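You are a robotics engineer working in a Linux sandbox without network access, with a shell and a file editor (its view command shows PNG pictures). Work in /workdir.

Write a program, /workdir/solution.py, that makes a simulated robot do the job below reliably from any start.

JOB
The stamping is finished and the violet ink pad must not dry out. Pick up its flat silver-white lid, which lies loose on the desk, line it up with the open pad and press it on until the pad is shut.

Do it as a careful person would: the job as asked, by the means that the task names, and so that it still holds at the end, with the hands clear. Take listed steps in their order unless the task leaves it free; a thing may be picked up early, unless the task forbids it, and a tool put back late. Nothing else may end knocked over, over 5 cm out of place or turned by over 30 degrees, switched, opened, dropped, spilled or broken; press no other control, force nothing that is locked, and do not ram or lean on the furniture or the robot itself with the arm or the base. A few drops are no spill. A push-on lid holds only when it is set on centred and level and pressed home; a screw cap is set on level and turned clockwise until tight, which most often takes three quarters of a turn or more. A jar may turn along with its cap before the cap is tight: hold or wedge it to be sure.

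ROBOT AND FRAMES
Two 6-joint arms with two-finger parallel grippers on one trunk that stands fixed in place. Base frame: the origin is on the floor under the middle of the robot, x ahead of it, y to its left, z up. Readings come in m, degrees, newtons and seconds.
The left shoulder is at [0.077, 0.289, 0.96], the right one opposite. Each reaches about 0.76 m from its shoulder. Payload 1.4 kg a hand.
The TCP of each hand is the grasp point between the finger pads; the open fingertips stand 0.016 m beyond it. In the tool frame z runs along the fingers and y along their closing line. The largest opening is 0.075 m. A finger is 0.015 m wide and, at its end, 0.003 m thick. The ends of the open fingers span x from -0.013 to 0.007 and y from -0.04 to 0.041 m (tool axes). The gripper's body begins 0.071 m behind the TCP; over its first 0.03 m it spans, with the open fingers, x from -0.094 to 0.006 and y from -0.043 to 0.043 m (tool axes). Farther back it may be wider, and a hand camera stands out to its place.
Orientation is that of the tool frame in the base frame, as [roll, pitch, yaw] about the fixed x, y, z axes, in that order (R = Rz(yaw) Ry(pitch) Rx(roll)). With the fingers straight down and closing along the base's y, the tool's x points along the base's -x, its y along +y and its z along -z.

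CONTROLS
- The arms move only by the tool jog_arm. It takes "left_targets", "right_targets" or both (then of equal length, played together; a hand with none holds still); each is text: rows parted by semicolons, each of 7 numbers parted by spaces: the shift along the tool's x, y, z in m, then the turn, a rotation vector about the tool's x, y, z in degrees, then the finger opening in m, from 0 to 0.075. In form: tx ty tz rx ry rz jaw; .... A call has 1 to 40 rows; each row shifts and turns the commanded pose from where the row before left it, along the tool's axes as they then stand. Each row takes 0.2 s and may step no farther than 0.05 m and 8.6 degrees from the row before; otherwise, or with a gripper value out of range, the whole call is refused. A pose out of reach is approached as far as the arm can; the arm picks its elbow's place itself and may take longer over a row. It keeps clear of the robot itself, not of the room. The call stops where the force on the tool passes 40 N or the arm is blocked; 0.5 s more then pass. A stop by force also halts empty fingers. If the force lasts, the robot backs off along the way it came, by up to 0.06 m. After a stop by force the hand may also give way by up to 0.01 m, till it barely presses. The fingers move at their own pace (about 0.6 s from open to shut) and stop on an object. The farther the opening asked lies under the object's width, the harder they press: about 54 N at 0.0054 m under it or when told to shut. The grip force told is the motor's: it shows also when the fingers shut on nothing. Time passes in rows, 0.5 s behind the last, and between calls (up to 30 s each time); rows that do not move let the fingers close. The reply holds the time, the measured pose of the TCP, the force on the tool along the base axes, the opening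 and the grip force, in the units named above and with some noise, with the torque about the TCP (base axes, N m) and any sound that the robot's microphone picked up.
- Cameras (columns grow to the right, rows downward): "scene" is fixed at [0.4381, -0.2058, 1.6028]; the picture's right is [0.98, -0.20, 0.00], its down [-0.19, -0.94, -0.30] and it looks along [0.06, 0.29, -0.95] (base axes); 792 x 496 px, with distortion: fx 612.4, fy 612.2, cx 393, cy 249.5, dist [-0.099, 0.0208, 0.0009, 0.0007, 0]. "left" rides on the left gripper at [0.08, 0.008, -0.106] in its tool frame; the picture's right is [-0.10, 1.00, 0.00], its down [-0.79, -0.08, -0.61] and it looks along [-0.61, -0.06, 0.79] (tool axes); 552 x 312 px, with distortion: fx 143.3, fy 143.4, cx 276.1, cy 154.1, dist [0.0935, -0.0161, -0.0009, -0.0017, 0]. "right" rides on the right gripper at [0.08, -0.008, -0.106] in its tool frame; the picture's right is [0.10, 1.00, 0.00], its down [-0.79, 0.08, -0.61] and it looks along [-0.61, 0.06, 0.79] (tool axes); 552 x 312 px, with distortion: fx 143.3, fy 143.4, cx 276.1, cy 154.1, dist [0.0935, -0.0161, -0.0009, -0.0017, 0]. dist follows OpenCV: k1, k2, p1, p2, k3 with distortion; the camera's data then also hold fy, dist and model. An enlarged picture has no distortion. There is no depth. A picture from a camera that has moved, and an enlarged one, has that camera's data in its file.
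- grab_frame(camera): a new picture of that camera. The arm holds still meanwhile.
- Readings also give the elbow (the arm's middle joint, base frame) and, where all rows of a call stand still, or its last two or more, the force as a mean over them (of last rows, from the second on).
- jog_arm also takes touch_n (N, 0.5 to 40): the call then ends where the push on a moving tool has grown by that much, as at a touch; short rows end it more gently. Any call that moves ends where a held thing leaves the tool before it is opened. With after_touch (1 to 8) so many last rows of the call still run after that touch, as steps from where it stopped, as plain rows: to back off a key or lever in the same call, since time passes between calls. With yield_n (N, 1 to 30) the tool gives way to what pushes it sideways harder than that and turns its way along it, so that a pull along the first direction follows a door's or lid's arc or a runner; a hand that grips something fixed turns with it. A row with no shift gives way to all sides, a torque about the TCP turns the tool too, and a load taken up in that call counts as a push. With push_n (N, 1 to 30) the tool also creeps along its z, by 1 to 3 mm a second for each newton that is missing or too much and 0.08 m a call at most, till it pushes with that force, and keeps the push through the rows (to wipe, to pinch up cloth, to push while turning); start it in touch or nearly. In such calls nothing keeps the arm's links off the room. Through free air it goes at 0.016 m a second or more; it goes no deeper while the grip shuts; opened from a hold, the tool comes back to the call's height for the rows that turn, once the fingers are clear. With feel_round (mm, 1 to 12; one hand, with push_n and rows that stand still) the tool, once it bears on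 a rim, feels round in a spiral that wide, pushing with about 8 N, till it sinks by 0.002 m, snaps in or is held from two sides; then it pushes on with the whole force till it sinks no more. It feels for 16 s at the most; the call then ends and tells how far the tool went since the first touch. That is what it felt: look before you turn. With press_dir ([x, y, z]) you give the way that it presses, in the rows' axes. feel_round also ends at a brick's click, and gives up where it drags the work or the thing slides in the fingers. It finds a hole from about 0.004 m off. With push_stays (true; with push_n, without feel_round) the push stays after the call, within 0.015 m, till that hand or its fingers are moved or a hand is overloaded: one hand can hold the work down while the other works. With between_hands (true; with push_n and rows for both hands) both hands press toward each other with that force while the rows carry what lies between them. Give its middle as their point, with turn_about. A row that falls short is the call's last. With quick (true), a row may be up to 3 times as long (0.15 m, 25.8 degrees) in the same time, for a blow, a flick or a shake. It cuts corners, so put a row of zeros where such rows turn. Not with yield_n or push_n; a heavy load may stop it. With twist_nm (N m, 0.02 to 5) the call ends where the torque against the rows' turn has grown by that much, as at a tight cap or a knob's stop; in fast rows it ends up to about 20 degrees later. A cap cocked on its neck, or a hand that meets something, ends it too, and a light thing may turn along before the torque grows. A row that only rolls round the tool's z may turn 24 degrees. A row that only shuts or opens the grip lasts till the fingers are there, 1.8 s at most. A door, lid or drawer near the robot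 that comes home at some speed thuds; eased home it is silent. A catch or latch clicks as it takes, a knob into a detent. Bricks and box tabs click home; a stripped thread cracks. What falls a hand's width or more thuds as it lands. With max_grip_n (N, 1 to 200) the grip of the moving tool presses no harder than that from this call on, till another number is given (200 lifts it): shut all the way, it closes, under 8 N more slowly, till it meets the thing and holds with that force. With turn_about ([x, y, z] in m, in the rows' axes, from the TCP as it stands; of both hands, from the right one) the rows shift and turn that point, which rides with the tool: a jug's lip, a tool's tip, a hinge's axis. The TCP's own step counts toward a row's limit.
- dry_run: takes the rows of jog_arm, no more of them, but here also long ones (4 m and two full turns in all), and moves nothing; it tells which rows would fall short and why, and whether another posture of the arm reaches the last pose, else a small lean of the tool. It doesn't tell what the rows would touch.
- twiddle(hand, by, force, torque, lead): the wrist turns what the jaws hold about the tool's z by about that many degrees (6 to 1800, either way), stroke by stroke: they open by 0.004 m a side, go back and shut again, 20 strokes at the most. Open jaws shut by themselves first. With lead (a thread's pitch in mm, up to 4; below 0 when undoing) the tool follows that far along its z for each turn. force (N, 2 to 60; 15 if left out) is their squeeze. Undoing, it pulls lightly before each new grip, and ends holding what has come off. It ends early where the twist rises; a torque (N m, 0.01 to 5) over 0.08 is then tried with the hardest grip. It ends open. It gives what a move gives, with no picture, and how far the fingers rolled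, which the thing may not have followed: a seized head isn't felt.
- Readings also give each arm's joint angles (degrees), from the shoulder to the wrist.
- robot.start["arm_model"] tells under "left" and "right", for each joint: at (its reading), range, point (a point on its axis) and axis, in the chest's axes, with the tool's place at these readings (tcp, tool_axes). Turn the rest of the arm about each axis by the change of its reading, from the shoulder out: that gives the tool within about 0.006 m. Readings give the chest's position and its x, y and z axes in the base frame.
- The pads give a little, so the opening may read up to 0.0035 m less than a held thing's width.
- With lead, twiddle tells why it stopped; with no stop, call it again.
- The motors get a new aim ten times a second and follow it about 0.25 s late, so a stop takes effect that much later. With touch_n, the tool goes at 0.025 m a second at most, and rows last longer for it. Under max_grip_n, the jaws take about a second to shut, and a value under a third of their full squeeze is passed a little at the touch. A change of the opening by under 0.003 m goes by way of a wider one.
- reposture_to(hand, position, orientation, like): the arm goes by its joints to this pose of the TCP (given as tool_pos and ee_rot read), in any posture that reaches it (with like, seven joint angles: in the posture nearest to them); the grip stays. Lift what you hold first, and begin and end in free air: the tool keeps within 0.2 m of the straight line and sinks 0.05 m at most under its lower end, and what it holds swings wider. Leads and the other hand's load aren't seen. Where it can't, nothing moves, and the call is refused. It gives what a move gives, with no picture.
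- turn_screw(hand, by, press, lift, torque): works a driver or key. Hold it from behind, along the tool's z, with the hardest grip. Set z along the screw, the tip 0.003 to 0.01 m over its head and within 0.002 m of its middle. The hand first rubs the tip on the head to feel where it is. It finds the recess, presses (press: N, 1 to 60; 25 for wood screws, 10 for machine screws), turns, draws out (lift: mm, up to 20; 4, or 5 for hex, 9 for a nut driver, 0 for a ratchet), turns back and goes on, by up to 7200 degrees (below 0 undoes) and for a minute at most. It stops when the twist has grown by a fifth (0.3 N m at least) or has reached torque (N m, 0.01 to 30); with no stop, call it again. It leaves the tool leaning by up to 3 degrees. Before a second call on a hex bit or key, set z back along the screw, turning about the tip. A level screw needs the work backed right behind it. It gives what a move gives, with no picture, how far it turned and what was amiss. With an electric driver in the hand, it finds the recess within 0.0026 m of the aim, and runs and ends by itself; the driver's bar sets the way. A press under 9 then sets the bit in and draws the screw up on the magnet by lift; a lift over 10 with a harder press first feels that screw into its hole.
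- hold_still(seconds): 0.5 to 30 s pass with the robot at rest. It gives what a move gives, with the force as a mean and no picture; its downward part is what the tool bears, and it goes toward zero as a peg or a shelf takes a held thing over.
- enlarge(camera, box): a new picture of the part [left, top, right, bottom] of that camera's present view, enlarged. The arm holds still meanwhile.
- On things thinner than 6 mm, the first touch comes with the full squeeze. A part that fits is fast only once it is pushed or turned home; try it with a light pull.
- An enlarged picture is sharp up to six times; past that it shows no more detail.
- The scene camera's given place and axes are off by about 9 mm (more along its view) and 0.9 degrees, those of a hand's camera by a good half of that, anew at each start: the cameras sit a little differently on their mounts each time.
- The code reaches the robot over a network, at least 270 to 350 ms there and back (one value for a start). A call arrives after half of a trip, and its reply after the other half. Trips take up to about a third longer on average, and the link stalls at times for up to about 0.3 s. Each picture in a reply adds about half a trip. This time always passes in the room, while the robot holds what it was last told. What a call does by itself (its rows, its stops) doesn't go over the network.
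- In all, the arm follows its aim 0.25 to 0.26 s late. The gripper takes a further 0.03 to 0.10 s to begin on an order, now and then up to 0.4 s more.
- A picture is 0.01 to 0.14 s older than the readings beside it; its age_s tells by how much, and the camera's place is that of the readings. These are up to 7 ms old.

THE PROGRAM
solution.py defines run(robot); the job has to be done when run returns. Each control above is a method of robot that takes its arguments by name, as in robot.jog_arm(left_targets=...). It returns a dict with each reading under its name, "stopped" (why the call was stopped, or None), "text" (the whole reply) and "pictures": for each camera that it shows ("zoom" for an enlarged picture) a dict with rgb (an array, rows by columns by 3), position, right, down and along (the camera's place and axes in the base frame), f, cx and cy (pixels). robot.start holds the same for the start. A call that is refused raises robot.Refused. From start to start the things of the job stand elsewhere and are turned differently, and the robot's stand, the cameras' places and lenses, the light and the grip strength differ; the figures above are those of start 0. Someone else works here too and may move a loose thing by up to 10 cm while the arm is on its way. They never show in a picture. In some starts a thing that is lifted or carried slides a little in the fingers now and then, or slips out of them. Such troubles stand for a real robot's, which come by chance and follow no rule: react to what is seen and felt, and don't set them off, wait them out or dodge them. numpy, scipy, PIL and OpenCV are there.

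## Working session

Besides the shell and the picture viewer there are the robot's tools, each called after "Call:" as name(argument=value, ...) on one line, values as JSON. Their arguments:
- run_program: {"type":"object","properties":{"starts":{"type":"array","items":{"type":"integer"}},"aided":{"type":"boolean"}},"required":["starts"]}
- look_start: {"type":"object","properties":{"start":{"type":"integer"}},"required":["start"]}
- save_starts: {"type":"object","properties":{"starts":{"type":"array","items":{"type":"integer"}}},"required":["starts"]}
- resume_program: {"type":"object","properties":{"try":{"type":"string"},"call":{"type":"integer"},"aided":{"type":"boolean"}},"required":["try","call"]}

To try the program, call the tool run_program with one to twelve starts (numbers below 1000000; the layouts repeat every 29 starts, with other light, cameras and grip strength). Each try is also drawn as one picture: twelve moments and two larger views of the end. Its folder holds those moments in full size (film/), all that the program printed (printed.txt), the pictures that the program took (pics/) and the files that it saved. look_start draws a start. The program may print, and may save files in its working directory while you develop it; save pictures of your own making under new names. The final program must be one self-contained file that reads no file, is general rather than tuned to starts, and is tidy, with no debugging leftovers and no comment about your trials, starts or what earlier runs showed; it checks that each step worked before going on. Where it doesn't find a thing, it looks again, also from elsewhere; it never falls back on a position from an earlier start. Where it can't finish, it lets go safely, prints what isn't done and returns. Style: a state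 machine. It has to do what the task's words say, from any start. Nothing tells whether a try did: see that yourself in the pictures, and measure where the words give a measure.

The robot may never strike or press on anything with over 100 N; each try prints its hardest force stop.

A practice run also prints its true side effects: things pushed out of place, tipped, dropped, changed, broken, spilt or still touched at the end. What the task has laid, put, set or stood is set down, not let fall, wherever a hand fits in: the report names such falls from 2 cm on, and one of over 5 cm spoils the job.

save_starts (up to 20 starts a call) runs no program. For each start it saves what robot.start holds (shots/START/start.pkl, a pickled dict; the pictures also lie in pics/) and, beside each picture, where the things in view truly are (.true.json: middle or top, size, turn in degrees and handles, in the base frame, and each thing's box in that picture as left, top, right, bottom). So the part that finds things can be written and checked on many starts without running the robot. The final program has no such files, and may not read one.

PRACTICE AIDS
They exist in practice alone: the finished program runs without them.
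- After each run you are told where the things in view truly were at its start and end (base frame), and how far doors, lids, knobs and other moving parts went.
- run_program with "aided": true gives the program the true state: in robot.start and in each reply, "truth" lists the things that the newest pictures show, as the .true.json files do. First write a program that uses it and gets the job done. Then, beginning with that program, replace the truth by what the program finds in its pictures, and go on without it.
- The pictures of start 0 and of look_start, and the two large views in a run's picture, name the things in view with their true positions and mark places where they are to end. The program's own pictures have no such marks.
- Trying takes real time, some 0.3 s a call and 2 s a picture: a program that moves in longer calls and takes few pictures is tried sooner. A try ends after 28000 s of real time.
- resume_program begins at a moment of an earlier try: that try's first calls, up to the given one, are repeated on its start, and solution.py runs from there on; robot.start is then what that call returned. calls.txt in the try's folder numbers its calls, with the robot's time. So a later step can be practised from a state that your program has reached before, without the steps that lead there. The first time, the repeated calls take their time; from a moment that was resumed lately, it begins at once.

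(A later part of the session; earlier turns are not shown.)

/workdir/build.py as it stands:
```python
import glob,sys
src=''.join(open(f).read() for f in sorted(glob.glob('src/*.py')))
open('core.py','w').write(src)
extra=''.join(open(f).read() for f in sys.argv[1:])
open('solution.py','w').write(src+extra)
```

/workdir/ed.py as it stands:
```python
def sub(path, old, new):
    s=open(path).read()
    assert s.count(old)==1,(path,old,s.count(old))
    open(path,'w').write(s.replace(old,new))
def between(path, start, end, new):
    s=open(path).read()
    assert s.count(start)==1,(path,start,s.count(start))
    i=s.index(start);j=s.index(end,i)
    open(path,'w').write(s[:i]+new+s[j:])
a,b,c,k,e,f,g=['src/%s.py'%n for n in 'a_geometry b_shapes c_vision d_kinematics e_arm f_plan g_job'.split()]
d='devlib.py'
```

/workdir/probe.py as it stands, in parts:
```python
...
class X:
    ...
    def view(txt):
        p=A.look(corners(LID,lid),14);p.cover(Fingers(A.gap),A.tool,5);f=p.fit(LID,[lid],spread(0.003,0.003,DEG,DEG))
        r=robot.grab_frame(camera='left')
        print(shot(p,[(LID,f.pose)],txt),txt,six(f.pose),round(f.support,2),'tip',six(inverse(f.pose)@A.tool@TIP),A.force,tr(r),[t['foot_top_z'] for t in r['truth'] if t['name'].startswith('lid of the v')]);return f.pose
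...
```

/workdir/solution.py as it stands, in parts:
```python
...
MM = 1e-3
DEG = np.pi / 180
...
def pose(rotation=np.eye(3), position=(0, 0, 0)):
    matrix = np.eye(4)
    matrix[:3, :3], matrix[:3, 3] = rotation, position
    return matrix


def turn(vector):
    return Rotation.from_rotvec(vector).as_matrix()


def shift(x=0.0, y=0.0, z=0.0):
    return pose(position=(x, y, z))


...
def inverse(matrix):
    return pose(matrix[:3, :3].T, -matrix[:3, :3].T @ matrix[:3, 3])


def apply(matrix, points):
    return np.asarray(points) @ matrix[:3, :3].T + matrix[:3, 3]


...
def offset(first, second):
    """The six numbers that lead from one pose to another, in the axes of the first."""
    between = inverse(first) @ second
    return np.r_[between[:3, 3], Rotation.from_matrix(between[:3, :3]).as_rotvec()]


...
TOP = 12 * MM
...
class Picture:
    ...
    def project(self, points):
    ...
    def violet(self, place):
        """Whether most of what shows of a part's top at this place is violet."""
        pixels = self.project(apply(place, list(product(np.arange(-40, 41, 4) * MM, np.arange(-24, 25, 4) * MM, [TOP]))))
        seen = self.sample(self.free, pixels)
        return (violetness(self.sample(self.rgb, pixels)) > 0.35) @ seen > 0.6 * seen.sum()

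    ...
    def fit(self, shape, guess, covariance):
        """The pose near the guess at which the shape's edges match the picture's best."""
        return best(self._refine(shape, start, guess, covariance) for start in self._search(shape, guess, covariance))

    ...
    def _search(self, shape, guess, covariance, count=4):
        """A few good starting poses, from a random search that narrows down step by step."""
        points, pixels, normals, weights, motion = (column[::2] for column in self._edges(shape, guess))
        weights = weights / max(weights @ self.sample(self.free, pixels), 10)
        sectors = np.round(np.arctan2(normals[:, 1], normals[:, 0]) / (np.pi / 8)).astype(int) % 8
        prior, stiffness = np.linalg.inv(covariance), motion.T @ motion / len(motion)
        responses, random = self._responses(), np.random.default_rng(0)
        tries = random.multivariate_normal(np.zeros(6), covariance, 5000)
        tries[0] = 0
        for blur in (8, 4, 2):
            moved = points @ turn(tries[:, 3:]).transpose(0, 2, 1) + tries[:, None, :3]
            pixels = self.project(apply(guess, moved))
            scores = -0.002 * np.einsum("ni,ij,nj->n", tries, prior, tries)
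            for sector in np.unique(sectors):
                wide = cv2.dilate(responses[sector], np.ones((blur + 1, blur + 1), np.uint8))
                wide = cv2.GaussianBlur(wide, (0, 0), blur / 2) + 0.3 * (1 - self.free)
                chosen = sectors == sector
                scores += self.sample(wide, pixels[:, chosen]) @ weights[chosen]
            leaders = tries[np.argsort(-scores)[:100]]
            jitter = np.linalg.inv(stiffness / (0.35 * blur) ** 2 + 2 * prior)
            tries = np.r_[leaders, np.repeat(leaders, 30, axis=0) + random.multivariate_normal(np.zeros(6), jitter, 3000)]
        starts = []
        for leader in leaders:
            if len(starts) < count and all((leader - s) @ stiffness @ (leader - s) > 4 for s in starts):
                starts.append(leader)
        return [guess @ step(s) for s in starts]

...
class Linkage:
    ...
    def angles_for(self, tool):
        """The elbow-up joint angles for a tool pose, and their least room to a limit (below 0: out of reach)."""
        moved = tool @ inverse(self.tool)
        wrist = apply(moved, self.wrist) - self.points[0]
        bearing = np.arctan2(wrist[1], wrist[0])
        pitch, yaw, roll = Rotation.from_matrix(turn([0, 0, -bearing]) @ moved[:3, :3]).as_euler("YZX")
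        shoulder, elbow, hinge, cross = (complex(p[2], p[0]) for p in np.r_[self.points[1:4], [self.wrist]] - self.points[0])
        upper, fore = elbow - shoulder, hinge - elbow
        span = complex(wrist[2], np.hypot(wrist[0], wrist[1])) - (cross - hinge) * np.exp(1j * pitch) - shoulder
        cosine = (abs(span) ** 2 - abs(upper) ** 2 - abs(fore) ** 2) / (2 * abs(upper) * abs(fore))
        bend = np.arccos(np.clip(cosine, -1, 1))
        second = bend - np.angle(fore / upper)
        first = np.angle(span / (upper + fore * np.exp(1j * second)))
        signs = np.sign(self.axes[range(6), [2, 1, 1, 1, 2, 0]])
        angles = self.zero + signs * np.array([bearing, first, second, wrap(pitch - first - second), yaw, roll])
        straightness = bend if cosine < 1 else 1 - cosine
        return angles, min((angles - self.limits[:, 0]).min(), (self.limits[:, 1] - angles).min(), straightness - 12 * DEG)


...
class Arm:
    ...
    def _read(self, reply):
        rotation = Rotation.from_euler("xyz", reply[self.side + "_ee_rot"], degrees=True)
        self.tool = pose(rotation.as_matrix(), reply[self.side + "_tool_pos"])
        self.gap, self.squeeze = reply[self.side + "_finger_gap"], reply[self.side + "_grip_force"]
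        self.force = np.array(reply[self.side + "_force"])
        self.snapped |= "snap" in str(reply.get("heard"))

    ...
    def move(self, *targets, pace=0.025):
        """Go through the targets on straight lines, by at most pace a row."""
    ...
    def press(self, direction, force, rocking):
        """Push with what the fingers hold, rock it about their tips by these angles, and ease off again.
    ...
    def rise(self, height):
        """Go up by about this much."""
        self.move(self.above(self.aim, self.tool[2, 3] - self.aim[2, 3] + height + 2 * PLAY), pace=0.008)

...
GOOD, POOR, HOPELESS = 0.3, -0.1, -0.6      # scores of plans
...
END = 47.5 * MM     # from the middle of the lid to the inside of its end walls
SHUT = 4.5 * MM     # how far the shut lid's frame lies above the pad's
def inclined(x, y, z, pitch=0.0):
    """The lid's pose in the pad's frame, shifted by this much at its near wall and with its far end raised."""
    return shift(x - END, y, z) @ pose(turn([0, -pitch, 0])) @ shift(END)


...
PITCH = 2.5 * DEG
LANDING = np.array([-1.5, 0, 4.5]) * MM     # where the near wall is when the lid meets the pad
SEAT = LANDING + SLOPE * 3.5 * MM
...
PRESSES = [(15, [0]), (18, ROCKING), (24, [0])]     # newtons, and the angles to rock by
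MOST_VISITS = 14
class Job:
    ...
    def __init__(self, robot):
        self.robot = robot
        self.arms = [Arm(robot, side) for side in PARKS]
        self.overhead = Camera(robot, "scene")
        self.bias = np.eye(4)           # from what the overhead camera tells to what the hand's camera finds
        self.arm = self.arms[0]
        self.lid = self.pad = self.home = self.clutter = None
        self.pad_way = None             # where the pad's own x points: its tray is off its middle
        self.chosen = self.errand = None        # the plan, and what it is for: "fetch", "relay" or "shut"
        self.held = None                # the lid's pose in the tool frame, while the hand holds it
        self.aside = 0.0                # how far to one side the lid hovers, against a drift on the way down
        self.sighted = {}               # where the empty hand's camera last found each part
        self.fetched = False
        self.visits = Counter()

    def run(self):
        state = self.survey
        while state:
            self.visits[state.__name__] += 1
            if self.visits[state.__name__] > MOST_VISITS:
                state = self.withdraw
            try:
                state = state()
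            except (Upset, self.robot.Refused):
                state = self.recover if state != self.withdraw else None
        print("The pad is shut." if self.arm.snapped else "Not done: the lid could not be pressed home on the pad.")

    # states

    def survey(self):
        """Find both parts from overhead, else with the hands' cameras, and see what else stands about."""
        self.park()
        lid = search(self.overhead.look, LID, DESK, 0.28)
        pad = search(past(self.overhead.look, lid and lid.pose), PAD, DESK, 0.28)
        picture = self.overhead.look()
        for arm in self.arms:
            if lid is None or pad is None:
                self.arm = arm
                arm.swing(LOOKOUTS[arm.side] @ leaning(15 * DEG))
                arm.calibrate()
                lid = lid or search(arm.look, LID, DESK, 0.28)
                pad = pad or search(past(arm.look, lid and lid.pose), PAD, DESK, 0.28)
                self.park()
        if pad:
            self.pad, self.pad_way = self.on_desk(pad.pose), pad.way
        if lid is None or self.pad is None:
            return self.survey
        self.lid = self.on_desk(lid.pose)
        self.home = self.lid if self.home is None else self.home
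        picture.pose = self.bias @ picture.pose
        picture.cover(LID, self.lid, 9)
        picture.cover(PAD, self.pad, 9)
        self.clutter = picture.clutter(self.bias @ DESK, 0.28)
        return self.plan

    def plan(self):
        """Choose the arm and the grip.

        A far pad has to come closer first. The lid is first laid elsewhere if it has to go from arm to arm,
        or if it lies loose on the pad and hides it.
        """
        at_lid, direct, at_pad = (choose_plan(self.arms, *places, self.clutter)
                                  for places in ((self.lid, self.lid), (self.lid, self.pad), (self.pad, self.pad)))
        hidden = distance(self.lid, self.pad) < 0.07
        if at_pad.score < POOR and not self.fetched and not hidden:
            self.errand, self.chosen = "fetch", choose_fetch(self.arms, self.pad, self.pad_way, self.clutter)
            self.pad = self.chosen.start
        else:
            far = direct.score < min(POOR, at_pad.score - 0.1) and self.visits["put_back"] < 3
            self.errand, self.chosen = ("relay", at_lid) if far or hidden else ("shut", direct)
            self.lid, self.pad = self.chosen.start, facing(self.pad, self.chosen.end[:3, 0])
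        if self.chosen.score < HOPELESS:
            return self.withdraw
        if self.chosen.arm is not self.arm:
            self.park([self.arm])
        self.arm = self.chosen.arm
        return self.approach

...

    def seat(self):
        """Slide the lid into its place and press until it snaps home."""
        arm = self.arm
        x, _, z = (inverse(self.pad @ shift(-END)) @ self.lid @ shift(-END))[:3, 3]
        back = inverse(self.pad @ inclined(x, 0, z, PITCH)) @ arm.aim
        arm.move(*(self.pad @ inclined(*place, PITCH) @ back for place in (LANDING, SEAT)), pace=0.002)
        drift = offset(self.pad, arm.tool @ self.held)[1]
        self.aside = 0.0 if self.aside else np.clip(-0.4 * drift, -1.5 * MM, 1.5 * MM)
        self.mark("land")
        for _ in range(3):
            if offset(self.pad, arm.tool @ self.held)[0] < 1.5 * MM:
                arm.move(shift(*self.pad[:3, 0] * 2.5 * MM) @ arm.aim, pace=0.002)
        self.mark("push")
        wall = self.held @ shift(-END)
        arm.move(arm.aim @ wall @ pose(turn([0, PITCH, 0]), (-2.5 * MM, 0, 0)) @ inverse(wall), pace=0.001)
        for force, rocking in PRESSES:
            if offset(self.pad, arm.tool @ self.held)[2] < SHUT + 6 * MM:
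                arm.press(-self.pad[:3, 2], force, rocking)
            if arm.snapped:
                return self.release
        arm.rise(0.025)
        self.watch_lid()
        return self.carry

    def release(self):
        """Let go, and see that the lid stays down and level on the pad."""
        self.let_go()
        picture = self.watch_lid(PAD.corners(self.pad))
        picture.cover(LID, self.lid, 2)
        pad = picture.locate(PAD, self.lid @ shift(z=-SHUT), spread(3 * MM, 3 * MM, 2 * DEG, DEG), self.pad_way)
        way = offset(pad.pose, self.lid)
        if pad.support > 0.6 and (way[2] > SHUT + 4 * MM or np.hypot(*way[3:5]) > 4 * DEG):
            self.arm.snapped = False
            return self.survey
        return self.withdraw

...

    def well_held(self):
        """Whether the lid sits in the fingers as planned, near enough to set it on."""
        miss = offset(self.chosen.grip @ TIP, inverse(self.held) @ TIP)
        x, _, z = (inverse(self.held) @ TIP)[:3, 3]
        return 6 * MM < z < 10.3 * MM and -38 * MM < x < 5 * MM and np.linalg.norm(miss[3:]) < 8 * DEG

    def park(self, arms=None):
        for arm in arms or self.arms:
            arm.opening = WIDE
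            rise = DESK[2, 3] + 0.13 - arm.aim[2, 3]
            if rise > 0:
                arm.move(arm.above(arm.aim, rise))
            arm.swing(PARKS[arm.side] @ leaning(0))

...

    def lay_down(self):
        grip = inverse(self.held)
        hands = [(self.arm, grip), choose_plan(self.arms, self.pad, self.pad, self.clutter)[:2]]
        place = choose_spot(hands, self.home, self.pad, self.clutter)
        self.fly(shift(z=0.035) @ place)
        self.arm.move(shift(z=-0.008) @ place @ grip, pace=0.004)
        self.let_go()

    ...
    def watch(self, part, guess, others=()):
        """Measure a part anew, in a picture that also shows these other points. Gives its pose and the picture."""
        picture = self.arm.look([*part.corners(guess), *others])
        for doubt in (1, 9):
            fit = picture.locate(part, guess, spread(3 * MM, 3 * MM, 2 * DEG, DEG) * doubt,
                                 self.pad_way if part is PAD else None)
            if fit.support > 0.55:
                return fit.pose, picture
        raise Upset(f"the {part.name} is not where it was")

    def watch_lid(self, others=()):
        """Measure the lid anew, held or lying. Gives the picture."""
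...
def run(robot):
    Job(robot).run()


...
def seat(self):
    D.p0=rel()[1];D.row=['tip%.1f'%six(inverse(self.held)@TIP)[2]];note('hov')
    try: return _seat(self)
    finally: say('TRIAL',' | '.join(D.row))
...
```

View /workdir/mine/m1.png

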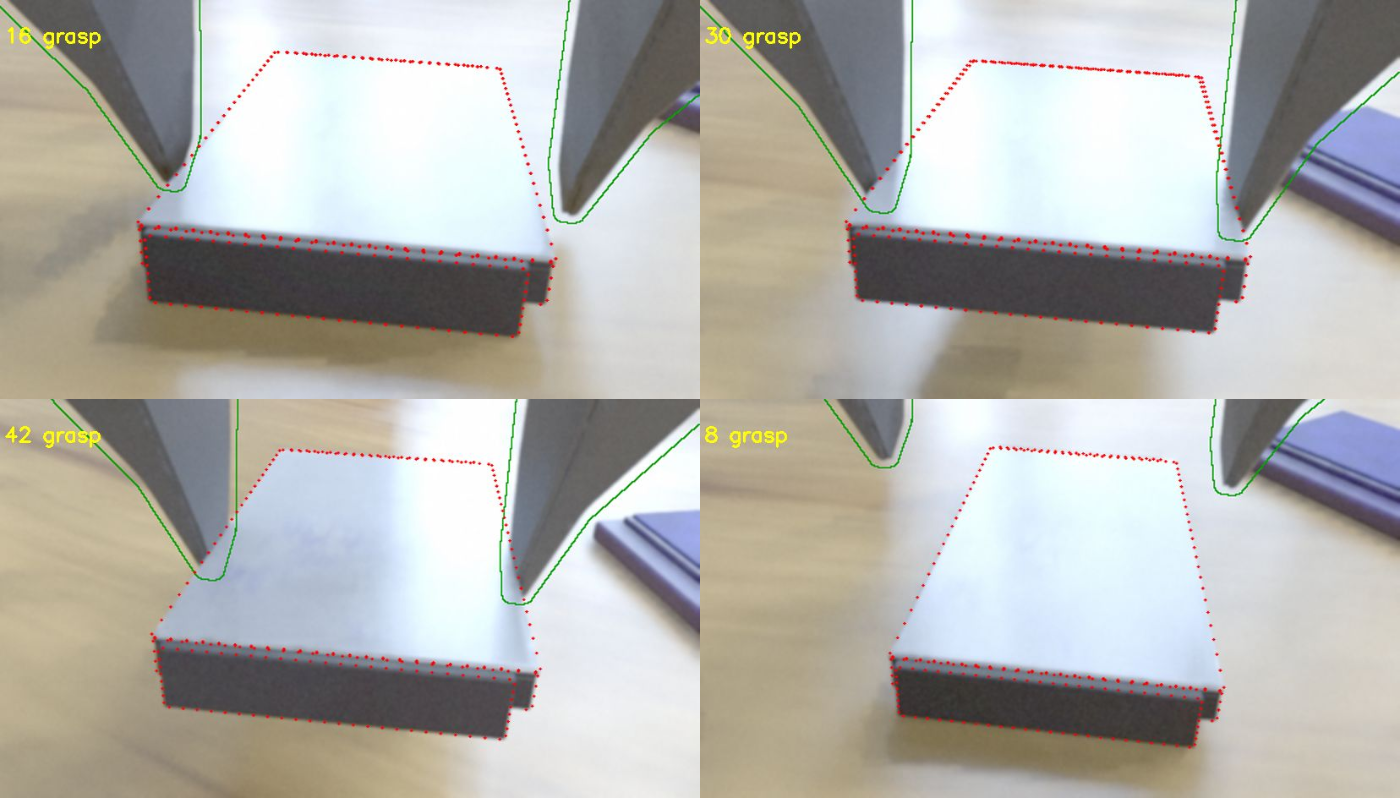

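```bash
cd /workdir && python3 - <<'EOF'
from ed import *
sub(g,'''        for doubt in (1, 9):
''','''        for doubt, support in ((1, 0.55), (9, 0.42)):
''')
sub(g,'''            if fit.support > 0.55:
                return fit.pose, picture''','''            if fit.support > support:
                return fit.pose, picture''')
between(g,'    def seat(self):','    def release(self):','''    def seat(self):
        """Set the lid on and press until it snaps home. If it doesn't, lift it off and line it up again."""
        arm = self.arm
        self.set_on()
        for force, rocking in PRESSES:
            if self.lid_on_pad()[2] < SHUT + 6 * MM:
                arm.press(-self.pad[:3, 2], force, rocking)
            if arm.snapped:
                return self.release
        arm.rise(0.025)
        self.watch_lid()
        return self.carry

''')
sub(g,'''    def lay_down(self):
''','''    def set_on(self):
        """Slide the lid down the slope, push its near wall against the pad's end, and level it about that wall."""
        arm, wall = self.arm, shift(-END)
        x, _, z = (inverse(self.pad @ wall) @ self.lid @ wall)[:3, 3]
        grip = inverse(self.pad @ inclined(x, 0, z, PITCH)) @ arm.aim
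        arm.move(*(self.pad @ inclined(*place, PITCH) @ grip for place in (LANDING, SEAT)), pace=0.002)
        self.aside = 0.0 if self.aside else np.clip(-0.4 * self.lid_on_pad()[1], -1.5 * MM, 1.5 * MM)
        for _ in range(3):
            if self.lid_on_pad()[0] < 1.5 * MM:
                arm.move(shift(*self.pad[:3, 0] * 2.5 * MM) @ arm.aim, pace=0.002)
        levelling = pose(turn([0, PITCH, 0]), (-2.5 * MM, 0, 0))
        arm.move(arm.aim @ self.held @ wall @ levelling @ inverse(self.held @ wall), pace=0.001)

    def lay_down(self):
        """Lay the lid on a free spot of the desk that suits this arm and the one that will shut the pad."""
''')
sub(g,'''    def well_held(self):
''','''    def lid_on_pad(self):
        """How far the held lid is off the pad, by the arm's readings."""
        return offset(self.pad, self.arm.tool @ self.held)

    def well_held(self):
''')
sub(g,'''    def park(self, arms=None):
''','''    def park(self, arms=None):
        """Take the hands up and out of the overhead camera's view."""
''')
EOF
python3 build.py && python3 -c "import solution" && grep -n "mark\|say(\|D\.\b" solution.py | head; awk 'length>120{print FILENAME": "FNR": "length}' solution.py; wc -l solution.py; python3 -m pyflakes solution.py 2>&1 | head
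```

```text
143:PAD_OUTLINE = Part("outline", PAD.boxes, violetness, flat=True)
681:        grip = shift(y=np.sign(start[:3, 0] @ way) * PAD.boxes[0].middle[1]) @ leaning(tilt, -41 * MM, 2.5 * MM)
914:        picture = self.watch_lid(PAD.corners(self.pad))
1022:        picture = self.watch_lid(PAD.corners(self.pad))
solution.py: 250: 121
solution.py: 328: 122
solution.py: 462: 125
solution.py: 472: 123
1079 solution.py
python3.13: No module named pyflakes
```

```bash
cd /workdir && python3 - <<'EOF'
from ed import *
between(g,'    def run(self):','    # states','''    def run(self):
        state = self.survey
        while state and self.visits["withdraw"] < 3:
            if self.visits[state.__name__] >= MOST_VISITS:
                state = self.withdraw
            self.visits[state.__name__] += 1
            try:
                state = state()
            except (Upset, self.robot.Refused) as error:
                self.trouble = str(error)
                state = self.withdraw if state == self.withdraw else self.recover
        print("The pad is shut." if self.arm.snapped else f"Not done: the pad is not shut ({self.trouble}).")

''')
sub(g,'''        self.fetched = False
''','''        self.fetched = False            # whether the pad has been drawn closer: once is all it may move
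        self.trouble = "the lid could not be brought into line"
''')
sub(g,'''        if lid is None or self.pad is None:
            return self.survey
''','''        if lid is None or self.pad is None:
            self.trouble = f"the {'pad' if lid else 'lid'} was not found"
            return self.survey
''')
sub(g,'''        if self.chosen.score < HOPELESS:
''','''        if self.chosen.score < HOPELESS:
            self.trouble = "the parts are out of reach"
''')
sub(g,'''        arm.rise(0.025)
        self.watch_lid()
        return self.carry
''','''        self.trouble = "the lid did not snap home"
        arm.rise(0.025)
        self.watch_lid()
        return self.carry
''')
sub(g,'''            self.arm.snapped = False
''','''            self.arm.snapped, self.trouble = False, "the lid did not stay down"
''')
sub(c,'''        pixels = self.project(apply(place, list(product(np.arange(-40, 41, 4) * MM, np.arange(-24, 25, 4) * MM, [TOP]))))
''','''        top = list(product(np.arange(-40, 41, 4) * MM, np.arange(-24, 25, 4) * MM, [TOP]))
        pixels = self.project(apply(place, top))
''')
sub(c,'''            jitter = np.linalg.inv(stiffness / (0.35 * blur) ** 2 + 2 * prior)
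            tries = np.r_[leaders, np.repeat(leaders, 30, axis=0) + random.multivariate_normal(np.zeros(6), jitter, 3000)]
''','''            scatter = np.linalg.inv(stiffness / (0.35 * blur) ** 2 + 2 * prior)
            jitter = random.multivariate_normal(np.zeros(6), scatter, 3000)
            tries = np.r_[leaders, np.repeat(leaders, 30, axis=0) + jitter]
''')
sub(k,'''        shoulder, elbow, hinge, cross = (complex(p[2], p[0]) for p in np.r_[self.points[1:4], [self.wrist]] - self.points[0])
''','''        pivots = np.r_[self.points[1:4], [self.wrist]] - self.points[0]
        shoulder, elbow, hinge, cross = (complex(z, x) for x, _, z in pivots)
''')
sub(k,'''        return angles, min((angles - self.limits[:, 0]).min(), (self.limits[:, 1] - angles).min(), straightness - 12 * DEG)
''','''        return angles, min(*(angles - self.limits[:, 0]), *(self.limits[:, 1] - angles), straightness - 12 * DEG)
''')
EOF
python3 build.py && python3 -c "import solution"; awk 'length>120{print FILENAME": "FNR": "length}' solution.py
python3 - <<'EOF'
import ast,re
s=open('/workdir/solution.py').read();t=ast.parse(s)
names=set()
for n in ast.walk(t):
    if isinstance(n,(ast.FunctionDef,ast.ClassDef)): names.add(n.name)
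    if isinstance(n,ast.Name) and isinstance(n.ctx,ast.Store): names.add(n.id)
    if isinstance(n,ast.Attribute) and isinstance(n.ctx,ast.Store): names.add(n.attr)
    if isinstance(n,ast.arg): names.add(n.arg)
    if isinstance(n,ast.alias): names.add(n.asname or n.name)
loads=[n.id for n in ast.walk(t) if isinstance(n,ast.Name) and isinstance(n.ctx,ast.Load)]+[n.attr for n in ast.walk(t) if isinstance(n,ast.Attribute) and isinstance(n.ctx,ast.Load)]
print('never read:',sorted(n for n in names if n not in loads))
print([l for l in s.splitlines() if 'open(' in l or 'print(' in l])
EOF
```

```text
never read: ['_', '__init__', 'squeeze']
['        print("The pad is shut." if self.arm.snapped else f"Not done: the pad is not shut ({self.trouble}).")']
```

```bash
cd /workdir && python3 - <<'EOF'
from ed import *
sub(e,'''        self.gap, self.squeeze = reply[self.side + "_finger_gap"], reply[self.side + "_grip_force"]
        self.force = np.array(reply[self.side + "_force"])
''','''        self.gap = reply[self.side + "_finger_gap"]
''')
EOF
grep -n "\.force\|squeeze" src/*.py; python3 build.py && python3 -c "import solution" && cp -r src mine/src_032 && md5sum solution.py
```

```text
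184154b1f93017858f38f78a25ac14a1  solution.py
```

Call:
run_program(starts=[100,101,102,103,104,105,106,107,108,109,110,111])

```text
start 100: the program ran to its end; ended at 108 s after 55 calls; force stops 0; side effects: none; picture: runs/032_start100/film.png
truly, at the start (base frame, m): violet ink pad middle [0.473, -0.008, 0.766], turned -167.0 degrees; lid of the violet ink pad middle [0.53, 0.13, 0.766], turned -90.0 degrees; teal smile stamp middle [0.553, -0.073, 0.782], turned -90.0 degrees; cover of the teal stamp middle [0.553, -0.073, 0.763], turned -90.0 degrees; pink wink stamp middle [0.588, -0.065, 0.782], turned -50.0 degrees; half stamped sheet middle [0.573, -0.191, 0.76], its own corners [[0.413, -0.105, 0.76], [0.439, -0.314, 0.76], [0.734, -0.277, 0.76], [0.708, -0.069, 0.761]], 100% lying open; cover of the pink stamp middle [0.588, -0.065, 0.763], turned -50.0 degrees; cream heart stamp middle [0.621, -0.059, 0.782], turned -100.0 degrees; cover of the cream stamp middle [0.621, -0.059, 0.763], turned -100.0 degrees
truly, at the end (base frame, m): violet ink pad middle [0.477, -0.012, 0.766], turned -167.0 degrees; lid of the violet ink pad middle [0.475, -0.013, 0.77], turned -167.0 degrees
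The pad is shut.

start 101: the program ran to its end; ended at 202 s after 102 calls; force stops 0; side effects: none; picture: runs/032_start101/film.png
truly, at the start (base frame, m): violet ink pad middle [0.539, -0.027, 0.766], turned -50.0 degrees; lid of the violet ink pad middle [0.48, 0.08, 0.766], turned -90.0 degrees; teal smile stamp middle [0.503, -0.123, 0.782], turned -90.0 degrees; cover of the teal stamp middle [0.503, -0.123, 0.763], turned -90.0 degrees; pink wink stamp middle [0.538, -0.115, 0.782], turned -50.0 degrees; cream heart stamp middle [0.571, -0.109, 0.782], turned -100.0 degrees; half stamped sheet middle [0.523, -0.241, 0.76], its own corners [[0.363, -0.155, 0.76], [0.389, -0.364, 0.76], [0.684, -0.327, 0.76], [0.658, -0.119, 0.761]], 100% lying open
truly, at the end (base frame, m): violet ink pad middle [0.542, -0.025, 0.766], turned -50.0 degrees; half stamped sheet middle [0.523, -0.241, 0.76], its own corners [[0.363, -0.155, 0.76], [0.389, -0.364, 0.76], [0.684, -0.327, 0.76], [0.658, -0.119, 0.761]], 100% lying open; teal smile stamp middle [0.503, -0.123, 0.782], turned -90.0 degrees; cover of the teal stamp middle [0.503, -0.123, 0.763], turned -90.0 degrees; pink wink stamp middle [0.538, -0.115, 0.782], turned -50.0 degrees; cover of the pink stamp middle [0.538, -0.115, 0.763], turned -50.0 degrees
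The pad is shut.

start 102: the program ran to its end; ended at 152 s after 72 calls; force stops 0; side effects: none; picture: runs/032_start102/film.png
truly, at the start (base frame, m): violet ink pad middle [0.436, -0.056, 0.766], turned -13.0 degrees; teal smile stamp middle [0.503, -0.123, 0.782], turned -90.0 degrees; lid of the violet ink pad middle [0.48, 0.08, 0.766], turned -90.0 degrees; pink wink stamp middle [0.538, -0.115, 0.782], turned -50.0 degrees; half stamped sheet middle [0.523, -0.241, 0.76], its own corners [[0.363, -0.155, 0.76], [0.389, -0.364, 0.76], [0.684, -0.327, 0.76], [0.658, -0.119, 0.761]], 100% lying open; cream heart stamp middle [0.571, -0.109, 0.782], turned -100.0 degrees
truly, at the end (base frame, m): violet ink pad middle [0.435, -0.058, 0.766], turned -13.0 degrees; lid of the violet ink pad middle [0.438, -0.059, 0.77], turned 168.0 degrees; half stamped sheet middle [0.523, -0.241, 0.76], its own corners [[0.363, -0.155, 0.76], [0.389, -0.364, 0.76], [0.684, -0.327, 0.76], [0.658, -0.119, 0.761]], 100% lying open; teal smile stamp middle [0.503, -0.123, 0.782], turned -90.0 degrees; cover of the teal stamp middle [0.503, -0.123, 0.763], turned -90.0 degrees; pink wink stamp middle [0.538, -0.115, 0.782], turned -50.0 degrees; cover of the pink stamp middle [0.538, -0.115, 0.763], turned -50.0 degrees
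The pad is shut.

start 103: the program ran to its end; ended at 102 s after 52 calls; force stops 0; side effects: none; picture: runs/032_start103/film.png
truly, at the start (base frame, m): violet ink pad middle [0.493, 0.0, 0.766], turned 79.0 degrees; lid of the violet ink pad middle [0.53, 0.13, 0.766], turned -90.0 degrees; lid of the red ink pad middle [0.49, -0.73, 0.77], turned -86.0 degrees; red ink pad middle [0.49, -0.728, 0.766], turned -86.0 degrees; teal smile stamp middle [0.553, -0.073, 0.782], turned -90.0 degrees; cover of the teal stamp middle [0.553, -0.073, 0.763], turned -90.0 degrees; lid of the green ink pad middle [0.485, -0.85, 0.77], turned -93.0 degrees; half stamped sheet middle [0.573, -0.191, 0.76], its own corners [[0.413, -0.105, 0.76], [0.439, -0.314, 0.76], [0.734, -0.277, 0.76], [0.708, -0.069, 0.761]], 100% lying open; green ink pad middle [0.485, -0.848, 0.766], turned -93.0 degrees; pink wink stamp middle [0.588, -0.065, 0.782], turned -50.0 degrees; cover of the pink stamp middle [0.588, -0.065, 0.763], turned -50.0 degrees; cream heart stamp middle [0.621, -0.059, 0.782], turned -100.0 degrees; yellow star stamp middle [0.658, -0.765, 0.786], turned -90.0 degrees; cover of the cream stamp middle [0.621, -0.059, 0.763], turned -100.0 degrees; cover of the yellow stamp middle [0.658, -0.765, 0.767], turned -90.0 degrees
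truly, at the end (base frame, m): violet ink pad middle [0.494, -0.001, 0.766], turned 79.0 degrees
The pad is shut.

start 104: the program ran to its end; ended at 129 s after 59 calls; force stops 0; side effects: none; picture: runs/032_start104/film.png
truly, at the start (base frame, m): violet ink pad middle [0.595, -0.026, 0.766], turned -88.0 degrees; lid of the violet ink pad middle [0.48, 0.08, 0.766], turned -90.0 degrees; teal smile stamp middle [0.503, -0.123, 0.782], turned -90.0 degrees; cover of the teal stamp middle [0.503, -0.123, 0.763], turned -90.0 degrees; pink wink stamp middle [0.538, -0.115, 0.782], turned -50.0 degrees; cover of the pink stamp middle [0.538, -0.115, 0.763], turned -50.0 degrees; half stamped sheet middle [0.523, -0.241, 0.76], its own corners [[0.363, -0.155, 0.76], [0.389, -0.364, 0.76], [0.684, -0.327, 0.76], [0.658, -0.119, 0.761]], 100% lying open; cream heart stamp middle [0.571, -0.109, 0.782], turned -100.0 degrees; cover of the cream stamp middle [0.571, -0.109, 0.763], turned -100.0 degrees
truly, at the end (base frame, m): violet ink pad middle [0.599, -0.025, 0.766], turned -88.0 degrees; half stamped sheet middle [0.523, -0.241, 0.76], its own corners [[0.363, -0.155, 0.76], [0.389, -0.364, 0.76], [0.684, -0.327, 0.76], [0.658, -0.119, 0.761]], 100% lying open; teal smile stamp middle [0.503, -0.123, 0.782], turned -90.0 degrees; cover of the teal stamp middle [0.503, -0.123, 0.763], turned -90.0 degrees; pink wink stamp middle [0.538, -0.115, 0.782], turned -50.0 degrees; cover of the pink stamp middle [0.538, -0.115, 0.763], turned -50.0 degrees
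The pad is shut.

start 105: the program ran to its end; ended at 100 s after 52 calls; force stops 0; side effects: none; picture: runs/032_start105/film.png
truly, at the start (base frame, m): violet ink pad middle [0.437, -0.053, 0.766], turned 68.0 degrees; lid of the violet ink pad middle [0.53, 0.08, 0.766], turned -90.0 degrees; teal smile stamp middle [0.553, -0.123, 0.782], turned -90.0 degrees; cover of the teal stamp middle [0.553, -0.123, 0.763], turned -90.0 degrees; pink wink stamp middle [0.588, -0.115, 0.782], turned -50.0 degrees; cover of the pink stamp middle [0.588, -0.115, 0.763], turned -50.0 degrees; half stamped sheet middle [0.573, -0.241, 0.76], its own corners [[0.413, -0.155, 0.76], [0.439, -0.364, 0.76], [0.734, -0.327, 0.76], [0.708, -0.119, 0.761]], 100% lying open; cream heart stamp middle [0.621, -0.109, 0.782], turned -100.0 degrees; cover of the cream stamp middle [0.621, -0.109, 0.763], turned -100.0 degrees
truly, at the end (base frame, m): violet ink pad middle [0.44, -0.057, 0.766], turned 67.0 degrees; lid of the violet ink pad middle [0.441, -0.054, 0.77], turned -113.0 degrees; teal smile stamp middle [0.553, -0.123, 0.782], turned -90.0 degrees; half stamped sheet middle [0.573, -0.241, 0.76], its own corners [[0.413, -0.155, 0.76], [0.439, -0.364, 0.76], [0.734, -0.327, 0.76], [0.708, -0.119, 0.761]], 100% lying open
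The pad is shut.

start 106: the program ran to its end; ended at 104 s after 55 calls; force stops 0; side effects: none; picture: runs/032_start106/film.png
truly, at the start (base frame, m): violet ink pad middle [0.442, -0.058, 0.766], turned -127.0 degrees; lid of the violet ink pad middle [0.53, 0.08, 0.766], turned -90.0 degrees; teal smile stamp middle [0.553, -0.123, 0.782], turned -90.0 degrees; cover of the teal stamp middle [0.553, -0.123, 0.763], turned -90.0 degrees; pink wink stamp middle [0.588, -0.115, 0.782], turned -50.0 degrees; cover of the pink stamp middle [0.588, -0.115, 0.763], turned -50.0 degrees; half stamped sheet middle [0.573, -0.241, 0.76], its own corners [[0.413, -0.155, 0.76], [0.439, -0.364, 0.76], [0.734, -0.327, 0.76], [0.708, -0.119, 0.761]], 100% lying open; cream heart stamp middle [0.621, -0.109, 0.782], turned -100.0 degrees; cover of the cream stamp middle [0.621, -0.109, 0.763], turned -100.0 degrees
truly, at the end (base frame, m): violet ink pad middle [0.446, -0.062, 0.766], turned -128.0 degrees; lid of the violet ink pad middle [0.444, -0.064, 0.77], turned -128.0 degrees; teal smile stamp middle [0.553, -0.123, 0.782], turned -90.0 degrees; half stamped sheet middle [0.573, -0.241, 0.76], its own corners [[0.413, -0.155, 0.76], [0.439, -0.364, 0.76], [0.734, -0.327, 0.76], [0.708, -0.119, 0.761]], 100% lying open
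The pad is shut.

start 107: the program ran to its end; ended at 109 s after 55 calls; force stops 0; side effects: none; picture: runs/032_start107/film.png
truly, at the start (base frame, m): violet ink pad middle [0.488, -0.058, 0.766], turned 83.0 degrees; lid of the violet ink pad middle [0.53, 0.08, 0.766], turned -90.0 degrees; teal smile stamp middle [0.553, -0.123, 0.782], turned -90.0 degrees; cover of the teal stamp middle [0.553, -0.123, 0.763], turned -90.0 degrees; half stamped sheet middle [0.573, -0.241, 0.76], its own corners [[0.413, -0.155, 0.76], [0.439, -0.364, 0.76], [0.734, -0.327, 0.76], [0.708, -0.119, 0.761]], 100% lying open
truly, at the end (base frame, m): violet ink pad middle [0.492, -0.06, 0.766], turned 82.0 degrees; lid of the violet ink pad middle [0.492, -0.057, 0.77], turned -98.0 degrees; teal smile stamp middle [0.553, -0.123, 0.782], turned -90.0 degrees; half stamped sheet middle [0.573, -0.241, 0.76], its own corners [[0.413, -0.155, 0.76], [0.439, -0.364, 0.76], [0.734, -0.327, 0.76], [0.708, -0.119, 0.761]], 100% lying open
The pad is shut.

start 108: the program ran to its end; ended at 141 s after 71 calls; force stops 0; side effects: none; picture: runs/032_start108/film.png
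truly, at the start (base frame, m): violet ink pad middle [0.554, -0.016, 0.766], turned -76.0 degrees; lid of the violet ink pad middle [0.53, 0.08, 0.766], turned -90.0 degrees; teal smile stamp middle [0.553, -0.123, 0.782], turned -90.0 degrees; cover of the teal stamp middle [0.553, -0.123, 0.763], turned -90.0 degrees; pink wink stamp middle [0.588, -0.115, 0.782], turned -50.0 degrees; cover of the pink stamp middle [0.588, -0.115, 0.763], turned -50.0 degrees; half stamped sheet middle [0.573, -0.241, 0.76], its own corners [[0.413, -0.155, 0.76], [0.439, -0.364, 0.76], [0.734, -0.327, 0.76], [0.708, -0.119, 0.761]], 100% lying open; cream heart stamp middle [0.621, -0.109, 0.782], turned -100.0 degrees; cover of the cream stamp middle [0.621, -0.109, 0.763], turned -100.0 degrees
truly, at the end (base frame, m): violet ink pad middle [0.553, -0.016, 0.766], turned -75.0 degrees; teal smile stamp middle [0.553, -0.123, 0.782], turned -90.0 degrees; half stamped sheet middle [0.573, -0.241, 0.76], its own corners [[0.413, -0.155, 0.76], [0.439, -0.364, 0.76], [0.734, -0.327, 0.76], [0.708, -0.119, 0.761]], 100% lying open
The pad is shut.

start 109: the program ran to its end; ended at 176 s after 87 calls; force stops 0; side effects: none; picture: runs/032_start109/film.png
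truly, at the start (base frame, m): violet ink pad middle [0.572, -0.028, 0.766], turned 100.0 degrees; lid of the violet ink pad middle [0.58, 0.08, 0.766], turned -90.0 degrees; teal smile stamp middle [0.603, -0.123, 0.782], turned -90.0 degrees; cover of the teal stamp middle [0.603, -0.123, 0.763], turned -90.0 degrees; pink wink stamp middle [0.638, -0.115, 0.782], turned -50.0 degrees; half stamped sheet middle [0.623, -0.241, 0.76], its own corners [[0.463, -0.155, 0.76], [0.489, -0.364, 0.76], [0.784, -0.327, 0.76], [0.758, -0.119, 0.761]], 100% lying open; cream heart stamp middle [0.671, -0.109, 0.782], turned -100.0 degrees
truly, at the end (base frame, m): violet ink pad middle [0.571, -0.029, 0.766], turned 100.0 degrees
The pad is shut.

start 110: the program ran to its end; ended at 120 s after 59 calls; force stops 0; side effects: none; picture: runs/032_start110/film.png
truly, at the start (base frame, m): violet ink pad middle [0.431, -0.07, 0.766], turned -173.0 degrees; teal smile stamp middle [0.553, -0.173, 0.782], turned -90.0 degrees; cover of the teal stamp middle [0.553, -0.173, 0.763], turned -90.0 degrees; lid of the violet ink pad middle [0.53, 0.03, 0.766], turned -90.0 degrees; pink wink stamp middle [0.588, -0.165, 0.782], turned -50.0 degrees; half stamped sheet middle [0.573, -0.291, 0.76], its own corners [[0.413, -0.205, 0.76], [0.439, -0.414, 0.76], [0.734, -0.377, 0.76], [0.708, -0.169, 0.761]], 100% lying open; cream heart stamp middle [0.621, -0.159, 0.782], turned -100.0 degrees
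truly, at the end (base frame, m): violet ink pad middle [0.432, -0.071, 0.766], turned -172.0 degrees; lid of the violet ink pad middle [0.43, -0.071, 0.77], turned -172.0 degrees; teal smile stamp middle [0.553, -0.173, 0.782], turned -90.0 degrees; cover of the teal stamp middle [0.553, -0.173, 0.763], turned -90.0 degrees; half stamped sheet middle [0.573, -0.291, 0.76], its own corners [[0.413, -0.205, 0.76], [0.439, -0.414, 0.76], [0.734, -0.377, 0.76], [0.708, -0.169, 0.761]], 100% lying open
The pad is shut.

start 111: the program ran to its end; ended at 102 s after 51 calls; force stops 0; side effects: none; picture: runs/032_start111/film.png
truly, at the start (base frame, m): violet ink pad middle [0.506, -0.087, 0.766], turned -156.0 degrees; teal smile stamp middle [0.603, -0.173, 0.782], turned -90.0 degrees; cover of the teal stamp middle [0.603, -0.173, 0.763], turned -90.0 degrees; pink wink stamp middle [0.638, -0.165, 0.782], turned -50.0 degrees; cover of the pink stamp middle [0.638, -0.165, 0.763], turned -50.0 degrees; lid of the violet ink pad middle [0.58, 0.03, 0.766], turned -90.0 degrees; half stamped sheet middle [0.623, -0.291, 0.76], its own corners [[0.463, -0.205, 0.76], [0.489, -0.414, 0.76], [0.784, -0.377, 0.76], [0.758, -0.169, 0.761]], 100% lying open; cream heart stamp middle [0.671, -0.159, 0.782], turned -100.0 degrees; cover of the cream stamp middle [0.671, -0.159, 0.763], turned -100.0 degrees
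truly, at the end (base frame, m): violet ink pad middle [0.509, -0.09, 0.766], turned -155.0 degrees; lid of the violet ink pad middle [0.507, -0.091, 0.77], turned -155.0 degrees
The pad is shut.
```

```bash
cd /workdir && ls runs/032_start101 runs/032_start101/film; ls runs/032_start101/pics | tail -6; tail -12 runs/032_start101/calls.txt | cut -c1-200
cat > ends.py <<'EOF'
import cv2,numpy as np,glob,sys,os
ims=[]
for d in sorted(glob.glob('runs/%s_start*'%sys.argv[1])):
    p=sorted(glob.glob(d+'/pics/*.png')+glob.glob(d+'/pics/*.jpg'))[-1]
    im=cv2.imread(p)[::-1,::-1].astype(np.float32)
    im=(255*np.clip(im/max(120,np.percentile(im,99.5)),0,1)**0.55).astype(np.uint8)
    im=cv2.resize(im,(552,312));cv2.putText(im,d.split('/')[-1],(5,22),0,0.7,(0,0,255),2);ims.append(im)
while len(ims)%3: ims.append(ims[0]*0)
cv2.imwrite('mine/ends.png',np.vstack([np.hstack(ims[i:i+3]) for i in range(0,len(ims),3)]))
EOF
python3 ends.py 032
```

```text
runs/032_start101:
calls.txt
film
film.png
pics
printed.txt
solution.py

runs/032_start101/film:
00_0s.png
01_15s.png
02_35s.png
03_40s.png
04_57s.png
05_75s.png
06_94s.png
07_110s.png
08_131s.png
09_147s.png
10_176s.png
11_202s.png
110_zoom.json
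110_zoom.png
112_zoom.json
112_zoom.png
119_zoom.json
119_zoom.png
91 176.8 s enlarge
92 181.1 s jog_arm
93 181.5 s enlarge
94 185.3 s jog_arm
95 186.6 s jog_arm
96 190.7 s jog_arm
97 192.2 s jog_arm
98 194.2 s jog_arm
99 194.6 s enlarge
100 196.9 s jog_arm
101 198.1 s jog_arm
102 202.1 s jog_arm
```

View /workdir/mine/ends.png

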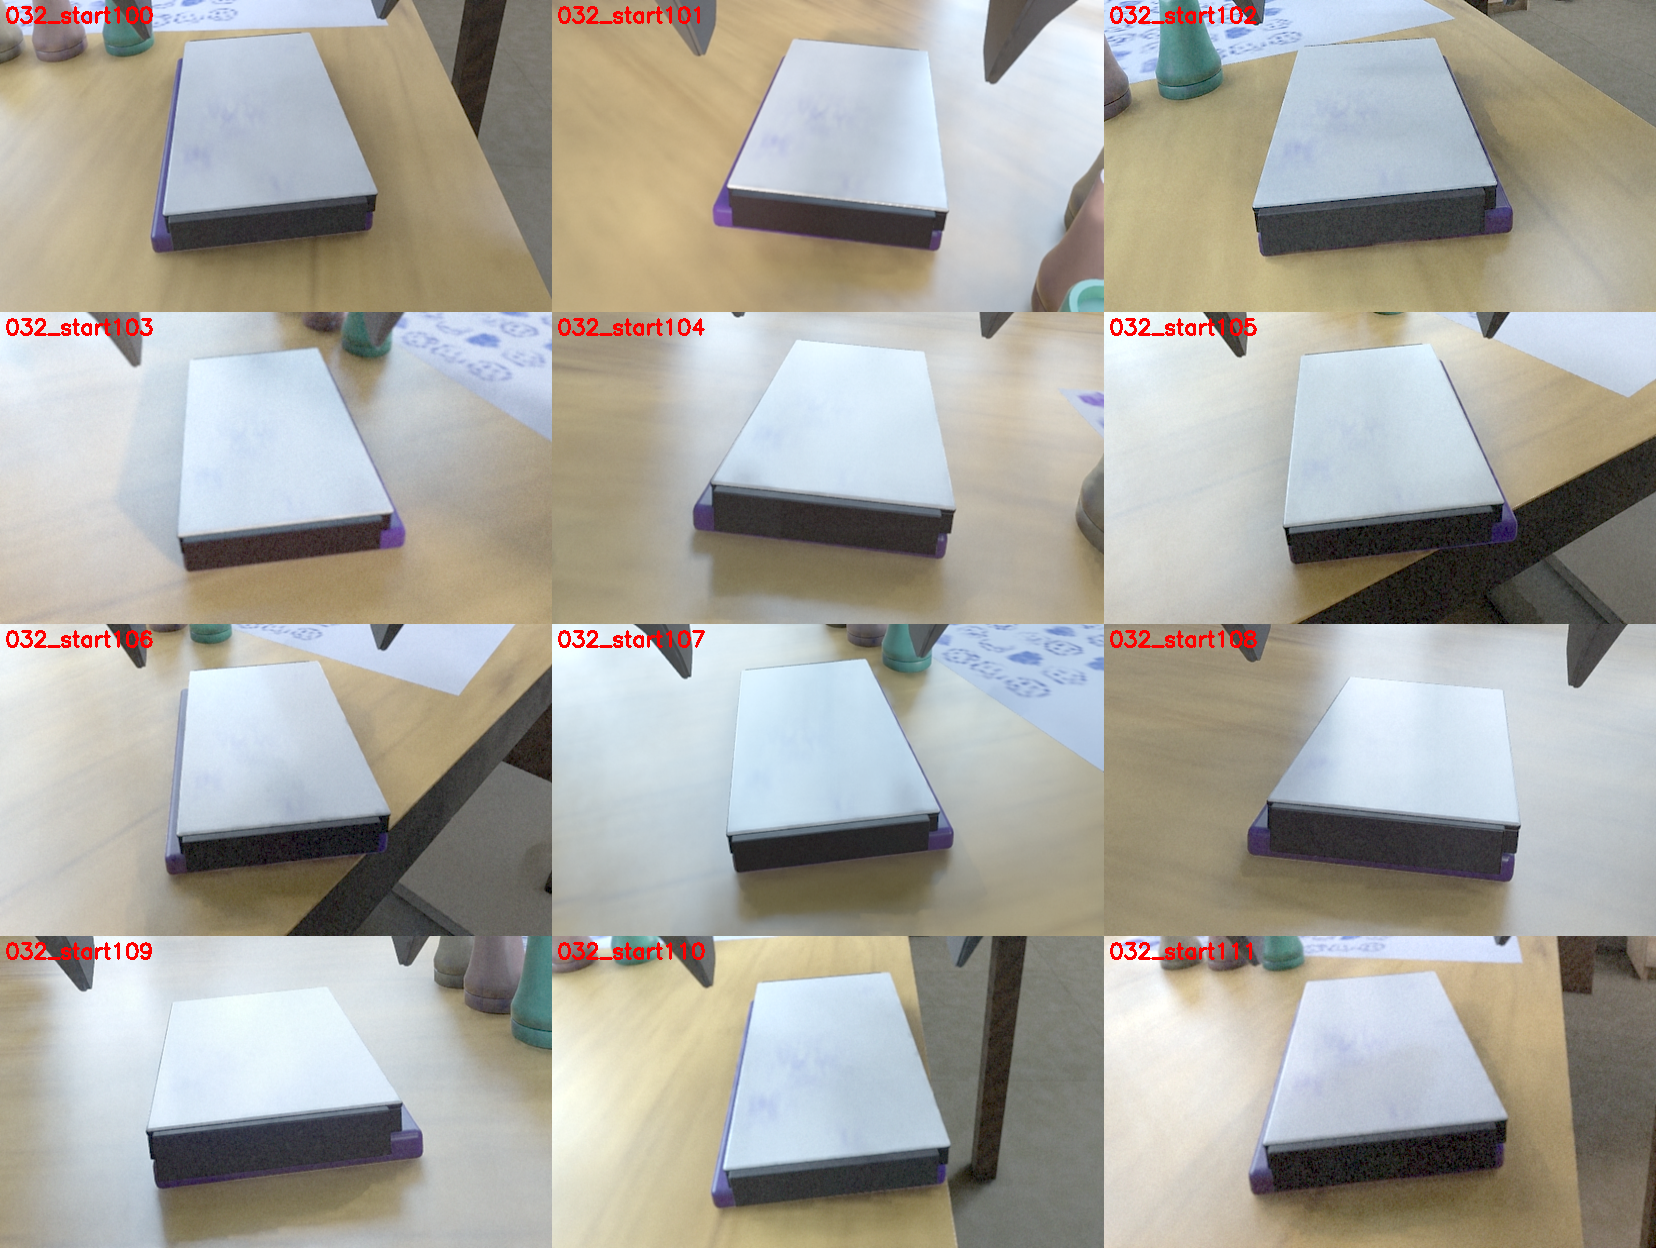

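```bash
cd /workdir && cat runs/032_start101/pics/119_zoom.json | head -c 900; echo; for s in 100 101 102 104 108 109; do echo $s $(awk '{printf "%s", substr($4,1,1)}' runs/032_start$s/calls.txt); done; head -3 runs/032_start101/calls.txt; ls runs/032_start101/pics | grep -v json | tr '\n' ' '
cat > seq.py <<'EOF'
import cv2,numpy as np,glob,sys,os
d=sys.argv[1];ims=[]
ps=sorted(glob.glob(d+'/pics/*.png'))
a,b=(int(sys.argv[2]),int(sys.argv[3])) if len(sys.argv)>2 else (0,999)
for p in ps[a:b]:
    im=cv2.imread(p).astype(np.float32)
    if 'scene' not in p: im=im[::-1,::-1]
    im=(255*np.clip(im/max(120,np.percentile(im,99.5)),0,1)**0.55).astype(np.uint8)
    im=cv2.resize(im,(230,130),interpolation=cv2.INTER_AREA);cv2.putText(im,os.path.basename(p)[:-4],(3,14),0,0.45,(0,0,255),1);ims.append(im)
while len(ims)%7: ims.append(ims[0]*0)
cv2.imwrite('mine/seq.png',np.vstack([np.hstack(ims[i:i+7]) for i in range(0,len(ims),7)]))
EOF
python3 seq.py runs/032_start101
```

```text
{"position": [0.4219, -0.1197, 0.8785], "right": [-0.6733, 0.7371, -0.0582], "down": [0.2242, 0.2785, 0.9339], "along": [0.7046, 0.6157, -0.3528], "f": 499.5, "cx": 254.0, "cy": 293.8, "age_s": 0.051}
100 jjgegegjjegeejjgeejejejejejejejegejjejejejejejjjjjjejjj
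101 jjgegegjjjegejjjjjgegegjjgeejjgeejejejejejejejjjjjjgegegjjgeejjgeejejejejejejejegejjejejejejejjjjjejjj
102 jjgegegjjegeejjgeejejejejejejejegejjejejejejejejejejejejejejejjjjjjjejjj
104 jjgegegjjjegeejjgeejejejejejejejejejegejjejejejejjjjjjjejjj
108 jjgegegjjegeejjjjegeejjgeejejejejejejejejejejegejjejejejejejejjjjjjejjj
109 jjgegegjjegeejejejejejejejejjjjjjjgegegjjgeejjgeejejejejejejejejegejjejejejejejjjjjejjj
1 2.1 s jog_arm
2 4.6 s jog_arm
3 5.0 s grab_frame
000_left.png 000_right.png 000_scene.png 003_scene.png 004_zoom.png 005_scene.png 006_zoom.png 007_scene.png 012_zoom.png 013_right.png 014_zoom.png 022_scene.png 023_zoom.png 024_scene.png 025_zoom.png 026_scene.png 030_right.png 031_zoom.png 032_zoom.png 036_right.png 037_zoom.png 039_zoom.png 041_zoom.png 044_zoom.png 047_zoom.png 049_zoom.png 052_zoom.png 054_zoom.png 063_scene.png 064_zoom.png 065_scene.png 066_zoom.png 067_scene.png 070_right.png 072_zoom.png 073_zoom.png 077_right.png 078_zoom.png 079_zoom.png 082_zoom.png 084_zoom.png 087_zoom.png 089_zoom.png 091_zoom.png 094_zoom.png 096_zoom.png 097_right.png 099_zoom.png 102_zoom.png 105_zoom.png 107_zoom.png 110_zoom.png 112_zoom.png 119_zoom.png 
```

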